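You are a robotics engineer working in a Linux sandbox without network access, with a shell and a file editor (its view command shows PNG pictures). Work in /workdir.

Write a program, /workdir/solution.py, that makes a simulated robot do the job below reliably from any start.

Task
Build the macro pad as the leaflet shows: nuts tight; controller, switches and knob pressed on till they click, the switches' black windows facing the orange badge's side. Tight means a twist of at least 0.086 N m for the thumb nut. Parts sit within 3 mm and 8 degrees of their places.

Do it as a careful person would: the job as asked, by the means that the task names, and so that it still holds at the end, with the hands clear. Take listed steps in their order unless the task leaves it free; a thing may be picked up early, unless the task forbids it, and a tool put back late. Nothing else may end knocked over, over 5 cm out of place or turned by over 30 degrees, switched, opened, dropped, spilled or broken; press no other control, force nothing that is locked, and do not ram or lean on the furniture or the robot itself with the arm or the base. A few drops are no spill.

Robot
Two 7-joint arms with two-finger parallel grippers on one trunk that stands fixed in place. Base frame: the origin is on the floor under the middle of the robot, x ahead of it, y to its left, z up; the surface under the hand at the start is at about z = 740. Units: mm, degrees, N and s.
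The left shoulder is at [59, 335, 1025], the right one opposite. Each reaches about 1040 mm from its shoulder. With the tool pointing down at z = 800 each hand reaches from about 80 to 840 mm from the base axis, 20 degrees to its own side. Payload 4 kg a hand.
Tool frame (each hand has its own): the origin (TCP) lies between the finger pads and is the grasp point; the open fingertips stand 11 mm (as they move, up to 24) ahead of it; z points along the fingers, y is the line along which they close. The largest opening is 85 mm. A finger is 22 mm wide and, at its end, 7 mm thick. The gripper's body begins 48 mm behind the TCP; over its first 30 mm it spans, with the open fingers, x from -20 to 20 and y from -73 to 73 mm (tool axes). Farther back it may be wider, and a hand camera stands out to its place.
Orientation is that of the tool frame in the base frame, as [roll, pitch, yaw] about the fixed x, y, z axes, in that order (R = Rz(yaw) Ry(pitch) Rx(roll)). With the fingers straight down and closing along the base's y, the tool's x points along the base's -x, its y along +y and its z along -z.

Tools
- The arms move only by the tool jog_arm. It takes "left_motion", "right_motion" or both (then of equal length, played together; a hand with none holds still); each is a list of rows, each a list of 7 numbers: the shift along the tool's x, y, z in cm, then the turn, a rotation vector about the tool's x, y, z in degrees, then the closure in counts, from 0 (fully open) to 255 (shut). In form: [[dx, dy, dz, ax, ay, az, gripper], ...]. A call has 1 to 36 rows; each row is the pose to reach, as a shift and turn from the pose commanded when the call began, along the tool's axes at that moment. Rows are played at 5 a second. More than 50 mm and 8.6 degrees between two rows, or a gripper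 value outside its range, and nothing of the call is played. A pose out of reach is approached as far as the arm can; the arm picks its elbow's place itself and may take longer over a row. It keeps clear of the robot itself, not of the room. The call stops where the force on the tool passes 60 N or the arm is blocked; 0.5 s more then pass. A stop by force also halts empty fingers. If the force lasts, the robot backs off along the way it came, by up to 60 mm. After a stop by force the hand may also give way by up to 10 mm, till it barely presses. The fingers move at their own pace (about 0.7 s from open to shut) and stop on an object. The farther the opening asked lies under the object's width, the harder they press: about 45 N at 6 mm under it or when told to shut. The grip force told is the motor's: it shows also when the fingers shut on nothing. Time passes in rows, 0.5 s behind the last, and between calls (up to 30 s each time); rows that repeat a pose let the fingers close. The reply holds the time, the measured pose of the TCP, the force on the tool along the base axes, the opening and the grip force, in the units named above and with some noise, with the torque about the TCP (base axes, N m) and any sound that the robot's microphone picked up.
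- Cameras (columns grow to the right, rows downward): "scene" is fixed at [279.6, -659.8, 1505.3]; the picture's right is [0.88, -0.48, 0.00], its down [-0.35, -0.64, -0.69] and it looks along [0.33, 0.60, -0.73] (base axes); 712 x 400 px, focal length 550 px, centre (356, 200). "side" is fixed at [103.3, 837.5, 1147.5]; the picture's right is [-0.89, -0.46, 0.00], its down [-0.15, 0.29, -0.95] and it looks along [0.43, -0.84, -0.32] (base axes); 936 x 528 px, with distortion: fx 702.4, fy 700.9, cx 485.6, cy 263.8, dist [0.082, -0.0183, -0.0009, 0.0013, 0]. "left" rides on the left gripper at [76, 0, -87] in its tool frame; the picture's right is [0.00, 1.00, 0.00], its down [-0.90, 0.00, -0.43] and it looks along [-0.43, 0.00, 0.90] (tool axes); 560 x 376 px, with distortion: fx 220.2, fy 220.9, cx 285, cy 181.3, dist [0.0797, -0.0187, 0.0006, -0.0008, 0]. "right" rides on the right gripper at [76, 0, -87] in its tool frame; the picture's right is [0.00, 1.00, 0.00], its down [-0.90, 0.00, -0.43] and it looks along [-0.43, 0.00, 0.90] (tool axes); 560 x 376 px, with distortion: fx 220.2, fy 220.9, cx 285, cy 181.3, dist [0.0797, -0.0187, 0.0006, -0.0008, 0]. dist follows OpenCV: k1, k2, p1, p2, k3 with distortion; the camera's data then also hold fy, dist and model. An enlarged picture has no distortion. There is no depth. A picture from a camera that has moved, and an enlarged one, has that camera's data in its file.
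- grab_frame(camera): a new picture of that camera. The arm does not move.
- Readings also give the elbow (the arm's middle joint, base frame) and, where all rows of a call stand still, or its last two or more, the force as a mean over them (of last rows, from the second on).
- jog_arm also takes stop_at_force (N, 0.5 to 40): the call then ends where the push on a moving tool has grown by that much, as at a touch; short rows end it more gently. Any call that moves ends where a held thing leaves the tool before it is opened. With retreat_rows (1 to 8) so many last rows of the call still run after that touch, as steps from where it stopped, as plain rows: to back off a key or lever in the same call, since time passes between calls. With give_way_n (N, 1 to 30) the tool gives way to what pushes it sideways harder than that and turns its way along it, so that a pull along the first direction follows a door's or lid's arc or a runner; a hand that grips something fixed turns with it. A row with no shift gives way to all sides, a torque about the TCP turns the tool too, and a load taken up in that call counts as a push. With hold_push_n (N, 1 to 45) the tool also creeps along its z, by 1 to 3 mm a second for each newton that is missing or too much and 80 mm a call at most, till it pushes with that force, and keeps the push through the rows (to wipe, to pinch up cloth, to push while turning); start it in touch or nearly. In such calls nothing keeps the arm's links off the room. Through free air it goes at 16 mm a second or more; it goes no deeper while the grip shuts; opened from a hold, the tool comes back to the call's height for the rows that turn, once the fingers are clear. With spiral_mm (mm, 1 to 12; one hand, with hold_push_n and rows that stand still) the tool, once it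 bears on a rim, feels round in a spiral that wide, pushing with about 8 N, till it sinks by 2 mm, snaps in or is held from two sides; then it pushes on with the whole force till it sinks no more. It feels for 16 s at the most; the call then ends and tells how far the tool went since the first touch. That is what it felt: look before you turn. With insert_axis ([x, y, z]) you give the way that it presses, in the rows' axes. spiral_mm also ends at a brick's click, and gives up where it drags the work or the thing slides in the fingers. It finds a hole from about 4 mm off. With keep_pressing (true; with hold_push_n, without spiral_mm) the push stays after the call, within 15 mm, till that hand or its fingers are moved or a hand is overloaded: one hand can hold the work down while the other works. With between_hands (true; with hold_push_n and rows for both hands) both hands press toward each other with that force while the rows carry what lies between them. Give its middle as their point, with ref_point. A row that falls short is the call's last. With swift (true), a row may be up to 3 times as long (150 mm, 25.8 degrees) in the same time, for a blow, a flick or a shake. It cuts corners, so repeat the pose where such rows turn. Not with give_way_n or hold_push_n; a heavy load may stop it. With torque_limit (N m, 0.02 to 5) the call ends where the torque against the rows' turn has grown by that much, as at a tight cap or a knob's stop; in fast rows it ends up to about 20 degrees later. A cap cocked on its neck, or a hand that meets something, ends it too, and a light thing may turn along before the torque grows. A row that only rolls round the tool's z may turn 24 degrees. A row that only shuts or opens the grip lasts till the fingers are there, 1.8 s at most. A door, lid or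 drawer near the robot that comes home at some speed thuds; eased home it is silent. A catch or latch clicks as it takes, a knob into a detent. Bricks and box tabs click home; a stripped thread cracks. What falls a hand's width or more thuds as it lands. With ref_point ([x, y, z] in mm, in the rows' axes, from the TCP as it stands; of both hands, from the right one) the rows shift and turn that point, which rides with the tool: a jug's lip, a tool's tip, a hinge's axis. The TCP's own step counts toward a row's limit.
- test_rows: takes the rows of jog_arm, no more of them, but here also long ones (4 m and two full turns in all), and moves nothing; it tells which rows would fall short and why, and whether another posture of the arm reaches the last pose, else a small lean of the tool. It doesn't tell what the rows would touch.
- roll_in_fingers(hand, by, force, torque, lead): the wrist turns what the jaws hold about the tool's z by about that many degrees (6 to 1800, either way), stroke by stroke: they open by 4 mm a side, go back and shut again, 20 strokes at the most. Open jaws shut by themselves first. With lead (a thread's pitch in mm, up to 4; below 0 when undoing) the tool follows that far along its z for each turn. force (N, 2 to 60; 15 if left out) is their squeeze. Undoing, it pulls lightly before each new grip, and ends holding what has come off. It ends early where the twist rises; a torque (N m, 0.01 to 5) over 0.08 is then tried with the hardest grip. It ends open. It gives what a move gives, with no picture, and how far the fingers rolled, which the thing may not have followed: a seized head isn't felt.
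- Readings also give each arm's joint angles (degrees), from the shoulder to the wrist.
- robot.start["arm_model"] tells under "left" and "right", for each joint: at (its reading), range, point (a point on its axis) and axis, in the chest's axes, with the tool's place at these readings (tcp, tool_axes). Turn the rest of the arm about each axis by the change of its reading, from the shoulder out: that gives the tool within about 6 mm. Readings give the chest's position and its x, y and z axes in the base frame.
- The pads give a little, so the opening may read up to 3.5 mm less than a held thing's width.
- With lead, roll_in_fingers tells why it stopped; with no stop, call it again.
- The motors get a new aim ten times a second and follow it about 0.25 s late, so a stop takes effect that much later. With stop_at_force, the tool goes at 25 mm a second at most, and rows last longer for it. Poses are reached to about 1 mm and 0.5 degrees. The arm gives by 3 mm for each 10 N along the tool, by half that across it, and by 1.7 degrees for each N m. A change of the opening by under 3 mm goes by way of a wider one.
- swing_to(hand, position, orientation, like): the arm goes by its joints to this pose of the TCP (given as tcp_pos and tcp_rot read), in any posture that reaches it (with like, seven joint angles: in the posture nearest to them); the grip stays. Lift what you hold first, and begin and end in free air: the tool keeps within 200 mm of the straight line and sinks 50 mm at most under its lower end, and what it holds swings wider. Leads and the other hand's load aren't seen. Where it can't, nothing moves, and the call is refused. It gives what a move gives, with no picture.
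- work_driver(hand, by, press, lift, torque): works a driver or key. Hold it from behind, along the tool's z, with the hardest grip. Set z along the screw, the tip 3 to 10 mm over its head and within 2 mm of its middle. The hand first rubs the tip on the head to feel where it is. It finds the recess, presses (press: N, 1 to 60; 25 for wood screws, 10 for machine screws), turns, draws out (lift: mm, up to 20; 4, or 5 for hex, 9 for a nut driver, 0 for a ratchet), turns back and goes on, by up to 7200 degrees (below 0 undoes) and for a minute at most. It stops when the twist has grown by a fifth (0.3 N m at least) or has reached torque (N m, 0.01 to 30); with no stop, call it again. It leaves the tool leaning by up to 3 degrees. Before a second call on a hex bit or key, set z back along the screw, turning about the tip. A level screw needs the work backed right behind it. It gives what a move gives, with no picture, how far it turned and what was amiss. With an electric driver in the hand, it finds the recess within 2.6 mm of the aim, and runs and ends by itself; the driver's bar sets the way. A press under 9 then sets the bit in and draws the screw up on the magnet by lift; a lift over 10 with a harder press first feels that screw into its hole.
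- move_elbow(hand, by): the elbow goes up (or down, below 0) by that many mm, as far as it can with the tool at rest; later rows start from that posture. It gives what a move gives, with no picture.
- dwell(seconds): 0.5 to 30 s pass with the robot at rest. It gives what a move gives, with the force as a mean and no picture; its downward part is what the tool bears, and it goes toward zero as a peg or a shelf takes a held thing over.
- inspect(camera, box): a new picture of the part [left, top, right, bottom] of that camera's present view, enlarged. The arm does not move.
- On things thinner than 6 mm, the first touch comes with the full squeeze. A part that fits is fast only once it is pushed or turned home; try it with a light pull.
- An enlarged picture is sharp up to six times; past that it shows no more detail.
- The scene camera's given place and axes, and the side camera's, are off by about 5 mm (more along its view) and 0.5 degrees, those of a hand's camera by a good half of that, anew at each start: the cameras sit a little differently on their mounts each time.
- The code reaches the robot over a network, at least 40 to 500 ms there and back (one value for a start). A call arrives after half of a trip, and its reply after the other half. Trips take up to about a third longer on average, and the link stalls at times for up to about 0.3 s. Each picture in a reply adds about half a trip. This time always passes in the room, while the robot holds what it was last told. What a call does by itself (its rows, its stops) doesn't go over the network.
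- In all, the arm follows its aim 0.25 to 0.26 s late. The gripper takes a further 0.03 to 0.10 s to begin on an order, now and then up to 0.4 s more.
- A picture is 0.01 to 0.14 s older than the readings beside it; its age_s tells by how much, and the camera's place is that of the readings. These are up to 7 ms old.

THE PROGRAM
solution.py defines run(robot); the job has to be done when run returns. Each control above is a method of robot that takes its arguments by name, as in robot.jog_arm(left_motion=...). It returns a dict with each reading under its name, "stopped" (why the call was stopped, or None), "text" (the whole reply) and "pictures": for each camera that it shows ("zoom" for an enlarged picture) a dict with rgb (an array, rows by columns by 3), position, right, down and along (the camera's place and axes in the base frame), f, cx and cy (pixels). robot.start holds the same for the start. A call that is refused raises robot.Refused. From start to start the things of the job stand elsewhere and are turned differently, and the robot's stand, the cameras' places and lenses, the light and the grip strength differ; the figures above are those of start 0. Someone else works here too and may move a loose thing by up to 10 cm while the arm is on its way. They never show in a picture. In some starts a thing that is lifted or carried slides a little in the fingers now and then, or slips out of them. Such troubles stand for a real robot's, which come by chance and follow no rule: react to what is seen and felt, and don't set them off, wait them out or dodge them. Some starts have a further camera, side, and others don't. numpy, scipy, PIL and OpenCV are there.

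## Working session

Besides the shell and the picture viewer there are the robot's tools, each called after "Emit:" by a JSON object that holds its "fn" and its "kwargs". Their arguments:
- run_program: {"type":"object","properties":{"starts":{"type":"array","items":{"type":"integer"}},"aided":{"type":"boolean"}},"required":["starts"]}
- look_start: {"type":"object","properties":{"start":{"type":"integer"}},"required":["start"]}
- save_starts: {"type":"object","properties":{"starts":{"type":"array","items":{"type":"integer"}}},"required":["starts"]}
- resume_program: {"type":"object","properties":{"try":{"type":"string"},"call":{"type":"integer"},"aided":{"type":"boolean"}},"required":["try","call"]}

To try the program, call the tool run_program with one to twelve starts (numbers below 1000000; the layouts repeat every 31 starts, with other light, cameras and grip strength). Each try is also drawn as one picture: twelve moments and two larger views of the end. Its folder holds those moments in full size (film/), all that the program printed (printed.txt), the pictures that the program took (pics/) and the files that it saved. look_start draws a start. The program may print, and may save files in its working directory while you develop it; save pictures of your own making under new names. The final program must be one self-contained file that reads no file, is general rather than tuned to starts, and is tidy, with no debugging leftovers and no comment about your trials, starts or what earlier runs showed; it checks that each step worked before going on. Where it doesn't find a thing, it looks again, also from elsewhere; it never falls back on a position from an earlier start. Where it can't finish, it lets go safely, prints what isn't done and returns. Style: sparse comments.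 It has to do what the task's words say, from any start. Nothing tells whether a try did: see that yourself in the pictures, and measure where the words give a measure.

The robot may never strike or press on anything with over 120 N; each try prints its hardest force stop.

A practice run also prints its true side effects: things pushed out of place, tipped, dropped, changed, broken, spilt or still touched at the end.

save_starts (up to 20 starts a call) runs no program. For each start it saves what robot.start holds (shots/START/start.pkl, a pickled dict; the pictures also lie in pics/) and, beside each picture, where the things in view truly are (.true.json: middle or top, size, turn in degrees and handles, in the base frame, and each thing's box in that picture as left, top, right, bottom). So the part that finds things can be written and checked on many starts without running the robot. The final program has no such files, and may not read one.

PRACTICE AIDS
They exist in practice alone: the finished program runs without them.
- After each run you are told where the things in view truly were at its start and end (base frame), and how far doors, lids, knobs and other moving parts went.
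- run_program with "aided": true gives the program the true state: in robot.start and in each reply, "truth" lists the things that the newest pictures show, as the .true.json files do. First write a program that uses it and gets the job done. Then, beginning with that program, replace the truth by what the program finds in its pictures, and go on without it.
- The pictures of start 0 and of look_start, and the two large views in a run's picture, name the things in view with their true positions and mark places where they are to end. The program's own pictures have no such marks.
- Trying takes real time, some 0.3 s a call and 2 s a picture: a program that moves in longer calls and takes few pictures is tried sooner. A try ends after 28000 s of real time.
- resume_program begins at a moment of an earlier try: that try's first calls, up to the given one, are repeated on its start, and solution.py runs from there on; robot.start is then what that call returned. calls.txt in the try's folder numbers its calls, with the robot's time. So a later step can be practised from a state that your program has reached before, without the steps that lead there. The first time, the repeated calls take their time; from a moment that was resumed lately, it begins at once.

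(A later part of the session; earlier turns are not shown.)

Emit:
{"fn": "run_program", "kwargs": {"starts": [1,6,10,14], "aided": true}}

```text
start 1: the program ran to its end; ended at 1194 s after 840 calls; force stops 0; side effects: none; picture: runs/041_start1/film.png
truly, at the start (base frame, mm): steel base middle [540.0, 87.0, 754.0], turned -178.0 degrees; bottom frame middle [742.0, 326.0, 754.0], turned -85.0 degrees; pad circuit board middle [502.0, 270.0, 750.0], turned -70.0 degrees; spacer frame middle [573.0, 311.0, 754.0], turned -85.0 degrees; switch plate middle [827.0, 333.0, 753.0], turned -85.0 degrees; thumb nut middle [675.0, 159.0, 745.0], turned 46.0 degrees; thumb nut middle [718.0, 79.0, 745.0], turned 64.0 degrees; thumb nut middle [700.0, -15.0, 745.0], turned -107.0 degrees; thumb nut middle [480.0, -238.0, 745.0], turned -132.0 degrees; plug-in controller middle [728.0, 36.0, 746.0], turned -72.0 degrees; pad switch middle [586.0, 21.0, 747.0], turned 39.0 degrees; pad switch middle [728.0, -300.0, 747.0], turned -5.0 degrees; pad switch middle [681.0, 40.0, 747.0], turned 150.0 degrees; pad switch middle [515.0, 17.0, 747.0], turned 5.0 degrees; pad switch middle [681.0, -213.0, 752.0], turned -111.0 degrees; pad switch middle [632.0, -45.0, 748.0], turned -36.0 degrees
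truly, at the end (base frame, mm): steel base middle [540.0, 87.0, 754.0], turned -178.0 degrees; bottom frame middle [541.0, 87.0, 752.0], turned -178.0 degrees; pad circuit board middle [540.0, 86.0, 765.0], turned -178.0 degrees; spacer frame middle [541.0, 87.0, 758.0], turned -178.0 degrees; switch plate middle [541.0, 86.0, 761.0], turned -178.0 degrees; thumb nut middle [675.0, 159.0, 745.0], turned 46.0 degrees; thumb nut middle [718.0, 79.0, 745.0], turned 64.0 degrees; thumb nut middle [700.0, -15.0, 745.0], turned -107.0 degrees; thumb nut middle [480.0, -238.0, 745.0], turned -132.0 degrees; plug-in controller middle [728.0, 36.0, 746.0], turned -72.0 degrees; pad switch middle [589.0, 7.0, 747.0], turned -5.0 degrees; pad switch middle [728.0, -300.0, 747.0], turned -5.0 degrees; pad switch middle [681.0, 40.0, 747.0], turned 150.0 degrees; pad switch middle [519.0, 9.0, 747.0], turned 3.0 degrees; pad switch middle [681.0, -213.0, 752.0], turned -111.0 degrees; pad switch middle [632.0, -45.0, 748.0], turned -36.0 degrees
 1160s] switch plate <[573.61 312.2  752.07] tilt 0.2 yaw 95.3> scores [0.9, 0.74] from guess [0.45 0.95 0.17]
[818 1160s] side 20 0.0
[818 1160s] side 20 1.0
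[818 1160s] grip left final cost 0.0 5.19 lean 0.19 at [ 0.   0.  -3.3] crowd 0.0
[821 1167s] took False -0.57 opening 55.9 force 21.9 off [0.12 0.08 0.27]
[824 1172s] held <[-0.42 -0.1  -0.27] tilt 0.1 yaw -0.1> 0.97 1 view 327
[824 1172s] pad <[-0.22  0.03  0.02] tilt 0.0 yaw -0.0> 0.95
[832 1182s] lowered <[0.04 0.12 2.39] tilt 0.2 yaw 0.2>
[838 1188s] laid <[-0.19  0.26  0.61] tilt 0.7 yaw 0.4> 0.89 ends [0.58 0.63]
[840 1194s] END

start 6: the program ran to its end; ended at 1570 s after 1050 calls; force stops 0; side effects: none; picture: runs/041_start6/film.png
truly, at the start (base frame, mm): steel base middle [425.0, 126.0, 754.0], turned -86.0 degrees; bottom frame middle [700.0, 249.0, 754.0], turned -72.0 degrees; pad circuit board middle [619.0, 223.0, 762.0], turned -72.0 degrees; spacer frame middle [538.0, 197.0, 754.0], turned -72.0 degrees; switch plate middle [781.0, 275.0, 753.0], turned -72.0 degrees; thumb nut middle [561.0, -330.0, 745.0], turned -82.0 degrees; thumb nut middle [697.0, -57.0, 745.0], turned 153.0 degrees; thumb nut middle [367.0, -225.0, 745.0], turned 78.0 degrees; thumb nut middle [553.0, 41.0, 745.0], turned 48.0 degrees; plug-in controller middle [646.0, 17.0, 746.0], turned -153.0 degrees; pad switch middle [655.0, -46.0, 747.0], turned -38.0 degrees; pad switch middle [501.0, 71.0, 747.0], turned 109.0 degrees; pad switch middle [643.0, 89.0, 747.0], turned 120.0 degrees; pad switch middle [374.0, -174.0, 747.0], turned -68.0 degrees; pad switch middle [746.0, -327.0, 748.0], turned -23.0 degrees; pad switch middle [483.0, -5.0, 747.0], turned 89.0 degrees
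truly, at the end (base frame, mm): steel base middle [425.0, 126.0, 754.0], turned -86.0 degrees; bottom frame middle [425.0, 125.0, 752.0], turned -86.0 degrees; pad circuit board middle [425.0, 126.0, 765.0], turned -86.0 degrees; spacer frame middle [424.0, 125.0, 758.0], turned -86.0 degrees; switch plate middle [425.0, 126.0, 761.0], turned -86.0 degrees; thumb nut middle [561.0, -330.0, 745.0], turned -82.0 degrees; thumb nut middle [697.0, -57.0, 745.0], turned 153.0 degrees; thumb nut middle [367.0, -225.0, 745.0], turned 78.0 degrees; thumb nut middle [553.0, 41.0, 745.0], turned 48.0 degrees; plug-in controller middle [646.0, 17.0, 746.0], turned -153.0 degrees; pad switch middle [655.0, -46.0, 747.0], turned -38.0 degrees; pad switch middle [583.0, 71.0, 747.0], turned -15.0 degrees; pad switch middle [643.0, 89.0, 747.0], turned 120.0 degrees; pad switch middle [374.0, -174.0, 747.0], turned -68.0 degrees; pad switch middle [746.0, -327.0, 748.0], turned -23.0 degrees; pad switch middle [483.0, -5.0, 747.0], turned 89.0 degrees
37.42 198.13 751.92] tilt 0.2 yaw 107.6> scores [0.88, 0.72] from guess [-1.1   0.75  0.12]
[1029 1532s] side 20 0.0
[1029 1532s] side 20 1.0
[1029 1532s] grip left final cost 0.94 23.25 lean 0.23 at [-12.    0.   -3.3] crowd 0.01
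[1033 1541s] took False 0.34 opening 55.8 force 26.0 off [ 0.65  0.14 -0.14]
[1037 1549s] held <[ 0.08  0.02 -0.53] tilt 0.1 yaw -0.2> 0.96 1 view 408
[1037 1549s] pad <[ 0.6  -0.5  -0.03] tilt 0.0 yaw 0.1> 0.93
[1041 1555s] lowered <[0.14 0.79 2.36] tilt 0.0 yaw 0.0>
[1047 1561s] laid <[-0.09  0.61 -0.06] tilt 1.3 yaw -0.1> 0.85 ends [-0.1  -0.03]
[1050 1570s] END

start 10: the program ran to its end; ended at 1369 s after 901 calls; force stops 0; side effects: none; picture: runs/041_start10/film.png
truly, at the start (base frame, mm): steel base middle [507.0, 39.0, 754.0], turned -132.0 degrees; bottom frame middle [592.0, 294.0, 754.0], turned -78.0 degrees; pad circuit board middle [508.0, 277.0, 762.0], turned -78.0 degrees; spacer frame middle [425.0, 260.0, 754.0], turned -78.0 degrees; switch plate middle [675.0, 311.0, 753.0], turned -78.0 degrees; thumb nut middle [630.0, 45.0, 745.0], turned 119.0 degrees; thumb nut middle [707.0, 115.0, 745.0], turned 159.0 degrees; thumb nut middle [593.0, -282.0, 745.0], turned -82.0 degrees; thumb nut middle [658.0, -38.0, 745.0], turned 100.0 degrees; plug-in controller middle [661.0, 114.0, 746.0], turned 161.0 degrees; pad switch middle [431.0, -193.0, 747.0], turned 74.0 degrees; pad switch middle [739.0, -251.0, 751.0], turned -6.0 degrees; pad switch middle [655.0, -88.0, 749.0], turned -136.0 degrees; pad switch middle [762.0, -130.0, 748.0], turned -5.0 degrees; pad switch middle [528.0, -91.0, 747.0], turned -115.0 degrees; pad switch middle [489.0, -81.0, 747.0], turned 173.0 degrees
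truly, at the end (base frame, mm): steel base middle [507.0, 39.0, 754.0], turned -132.0 degrees; bottom frame middle [507.0, 39.0, 752.0], turned -132.0 degrees; pad circuit board middle [507.0, 39.0, 765.0], turned -132.0 degrees; spacer frame middle [507.0, 39.0, 758.0], turned -132.0 degrees; switch plate middle [507.0, 39.0, 761.0], turned -132.0 degrees; thumb nut middle [630.0, 46.0, 745.0], turned 119.0 degrees; thumb nut middle [707.0, 115.0, 745.0], turned 159.0 degrees; thumb nut middle [593.0, -282.0, 745.0], turned -82.0 degrees; thumb nut middle [658.0, -38.0, 745.0], turned 100.0 degrees; plug-in controller middle [661.0, 114.0, 746.0], turned 161.0 degrees; pad switch middle [431.0, -193.0, 747.0], turned 74.0 degrees; pad switch middle [739.0, -251.0, 751.0], turned -6.0 degrees; pad switch middle [655.0, -88.0, 749.0], turned -136.0 degrees; pad switch middle [762.0, -130.0, 748.0], turned -5.0 degrees; pad switch middle [528.0, -91.0, 747.0], turned -115.0 degrees; pad switch middle [426.0, -60.0, 748.0], turned 34.0 degrees
tch plate <[491.42 120.01 753.95] tilt 12.2 yaw -165.4> scores [0.88, 0.69] from guess [0.35 0.3  0.4 ]
[879 1338s] side 20 0.0
[879 1338s] side 20 1.0
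[879 1338s] grip left final cost 2.44 7.5 lean 10.74 at [12.   0.  -3.3] crowd 0.04
[882 1344s] took False 0.92 opening 56.0 force 37.0 off [ 0.98 -0.76 -1.59]
[885 1348s] held <[-0.08 -0.03 -1.33] tilt 1.0 yaw 0.1> 0.95 1 view 350
[885 1348s] pad <[ 0.16 -0.28  0.03] tilt 0.0 yaw -0.1> 0.98
[893 1358s] lowered <[ 0.5  -0.42  2.86] tilt 0.1 yaw -0.0>
[899 1364s] laid <[ 0.35 -0.42  0.81] tilt 0.8 yaw 0.0> 0.87 ends [0.98 0.63]
[901 1369s] END

start 14: the program ran to its end; ended at 1496 s after 1130 calls; force stops 0; side effects: none; picture: runs/041_start14/film.png
truly, at the start (base frame, mm): steel base middle [403.0, 146.0, 754.0], turned -176.0 degrees; bottom frame middle [580.0, 377.0, 754.0], turned -70.0 degrees; pad circuit board middle [594.0, 40.0, 750.0], turned -5.0 degrees; spacer frame middle [419.0, 320.0, 754.0], turned -70.0 degrees; switch plate middle [660.0, 406.0, 753.0], turned -70.0 degrees; thumb nut middle [756.0, 262.0, 745.0], turned 178.0 degrees; thumb nut middle [704.0, 4.0, 745.0], turned 119.0 degrees; thumb nut middle [556.0, 174.0, 745.0], turned 2.0 degrees; thumb nut middle [455.0, 26.0, 745.0], turned -40.0 degrees; plug-in controller middle [656.0, -98.0, 750.0], turned 0.0 degrees; pad switch middle [745.0, -7.0, 747.0], turned -26.0 degrees; pad switch middle [697.0, 183.0, 747.0], turned -86.0 degrees; pad switch middle [715.0, -191.0, 751.0], turned -36.0 degrees; pad switch middle [595.0, -105.0, 748.0], turned 95.0 degrees; pad switch middle [582.0, 239.0, 747.0], turned 5.0 degrees; pad switch middle [442.0, -54.0, 747.0], turned 58.0 degrees
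truly, at the end (base frame, mm): steel base middle [402.0, 147.0, 754.0], turned -176.0 degrees; bottom frame middle [402.0, 147.0, 752.0], turned -176.0 degrees; pad circuit board middle [403.0, 147.0, 765.0], turned -176.0 degrees; spacer frame middle [403.0, 146.0, 758.0], turned -176.0 degrees; switch plate middle [351.0, 213.0, 741.0], turned -170.0 degrees; thumb nut middle [756.0, 262.0, 745.0], turned 178.0 degrees; thumb nut middle [704.0, 4.0, 745.0], turned 119.0 degrees; thumb nut middle [556.0, 174.0, 745.0], turned 2.0 degrees; thumb nut middle [455.0, 26.0, 745.0], turned -40.0 degrees; plug-in controller middle [656.0, -98.0, 750.0], turned 0.0 degrees; pad switch middle [745.0, -7.0, 747.0], turned -26.0 degrees; pad switch middle [697.0, 183.0, 747.0], turned -86.0 degrees; pad switch middle [715.0, -191.0, 751.0], turned -36.0 degrees; pad switch middle [595.0, -105.0, 748.0], turned 95.0 degrees; pad switch middle [582.0, 239.0, 747.0], turned 5.0 degrees; pad switch middle [442.0, -54.0, 747.0], turned 58.0 degrees
0.2  -0.05  0.21]
[1128 1492s] side 20 0.0
[1128 1492s] side 20 1.0
switch plate: the switch plate lay where the fingers could not get at it
[1128 1492s] TROUBLE the switch plate lay where the fingers could not get at it
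LEFT ['switch plate', 'squaring of the stack', 'survey of the small parts', 'thumb nut 1', 'thumb nut 2', 'thumb nut 3', 'thumb nut 4', 'controller', 'green switch 1', 'green switch 2', 'yellow switch 1', 'yellow switch 2', 'yellow switch 3', 'yellow switch 4', 'yellow switch 5', 'yellow switch 6', 'yellow switch 7', 'yellow switch 8', 'knob', 'final check']
[1130 1496s] END
```

```bash
cd /workdir && wc -l src/*.py && grep -n "TROUBLE\|slide\|Not done" runs/041_start14/printed.txt | tail -30
```

```text
   447 src/a_core.py
   454 src/b_fit.py
    81 src/c_parts.py
   309 src/d_chart.py
   115 src/e_grips.py
   232 src/f_hands.py
   816 src/g_job.py
  2454 total
21:[67 99s] TROUBLE test drop
34:[104 140s] TROUBLE test drop
47:[142 188s] TROUBLE test drop
77:[215 287s] TROUBLE test drop
89:[252 330s] TROUBLE test drop
107:[301 394s] TROUBLE test drop
129:[363 470s] TROUBLE test drop
146:[412 537s] TROUBLE test drop
163:[461 605s] TROUBLE test drop
188:[535 711s] slide <[583.25  70.44 739.9 ] tilt 0.0 yaw 15.1> <[576.33  85.22 739.9 ] tilt 0.0 yaw 35.1> 8.0 [66.   -0.   17.82]
189:[541 731s] TEST TROUBLE the switch plate lay where the fingers could not get at it
204:[623 838s] slide <[584.87  69.71 739.9 ] tilt 0.0 yaw 15.1> <[591.8   54.93 739.9 ] tilt 0.0 yaw 35.1> 51.0 [-66.     0.    17.82]
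205:[628 853s] TEST TROUBLE the switch plate lay where the fingers could not get at it
222:[705 952s] TROUBLE test drop
228:[736 987s] slide <[394.9  218.77 739.9 ] tilt 0.0 yaw -174.0> <[387.12 240.14 739.9 ] tilt 0.0 yaw -146.0> 728.6 [-66.     0.    17.82]
230:[742 1007s] TROUBLE the switch plate lay where the fingers could not get at it
244:[802 1113s] slide <[410.62 -84.91 739.9 ] tilt 0.0 yaw -65.4> <[381.76 -88.26 739.9 ] tilt 0.0 yaw -101.4> 172.2 [66.    0.   17.82]
246:[807 1129s] TROUBLE the switch plate lay where the fingers could not get at it
261:[855 1192s] TROUBLE the fingers did not get the switch plate
271:[892 1237s] TROUBLE test drop
287:[941 1300s] TROUBLE test drop
294:[973 1334s] TROUBLE the switch plate lay where the fingers could not get at it
301:[1004 1365s] TROUBLE the switch plate lay where the fingers could not get at it
308:[1035 1396s] TROUBLE the switch plate lay where the fingers could not get at it
315:[1066 1428s] TROUBLE the switch plate lay where the fingers could not get at it
322:[1097 1462s] TROUBLE the switch plate lay where the fingers could not get at it
329:[1128 1492s] TROUBLE the switch plate lay where the fingers could not get at it
```

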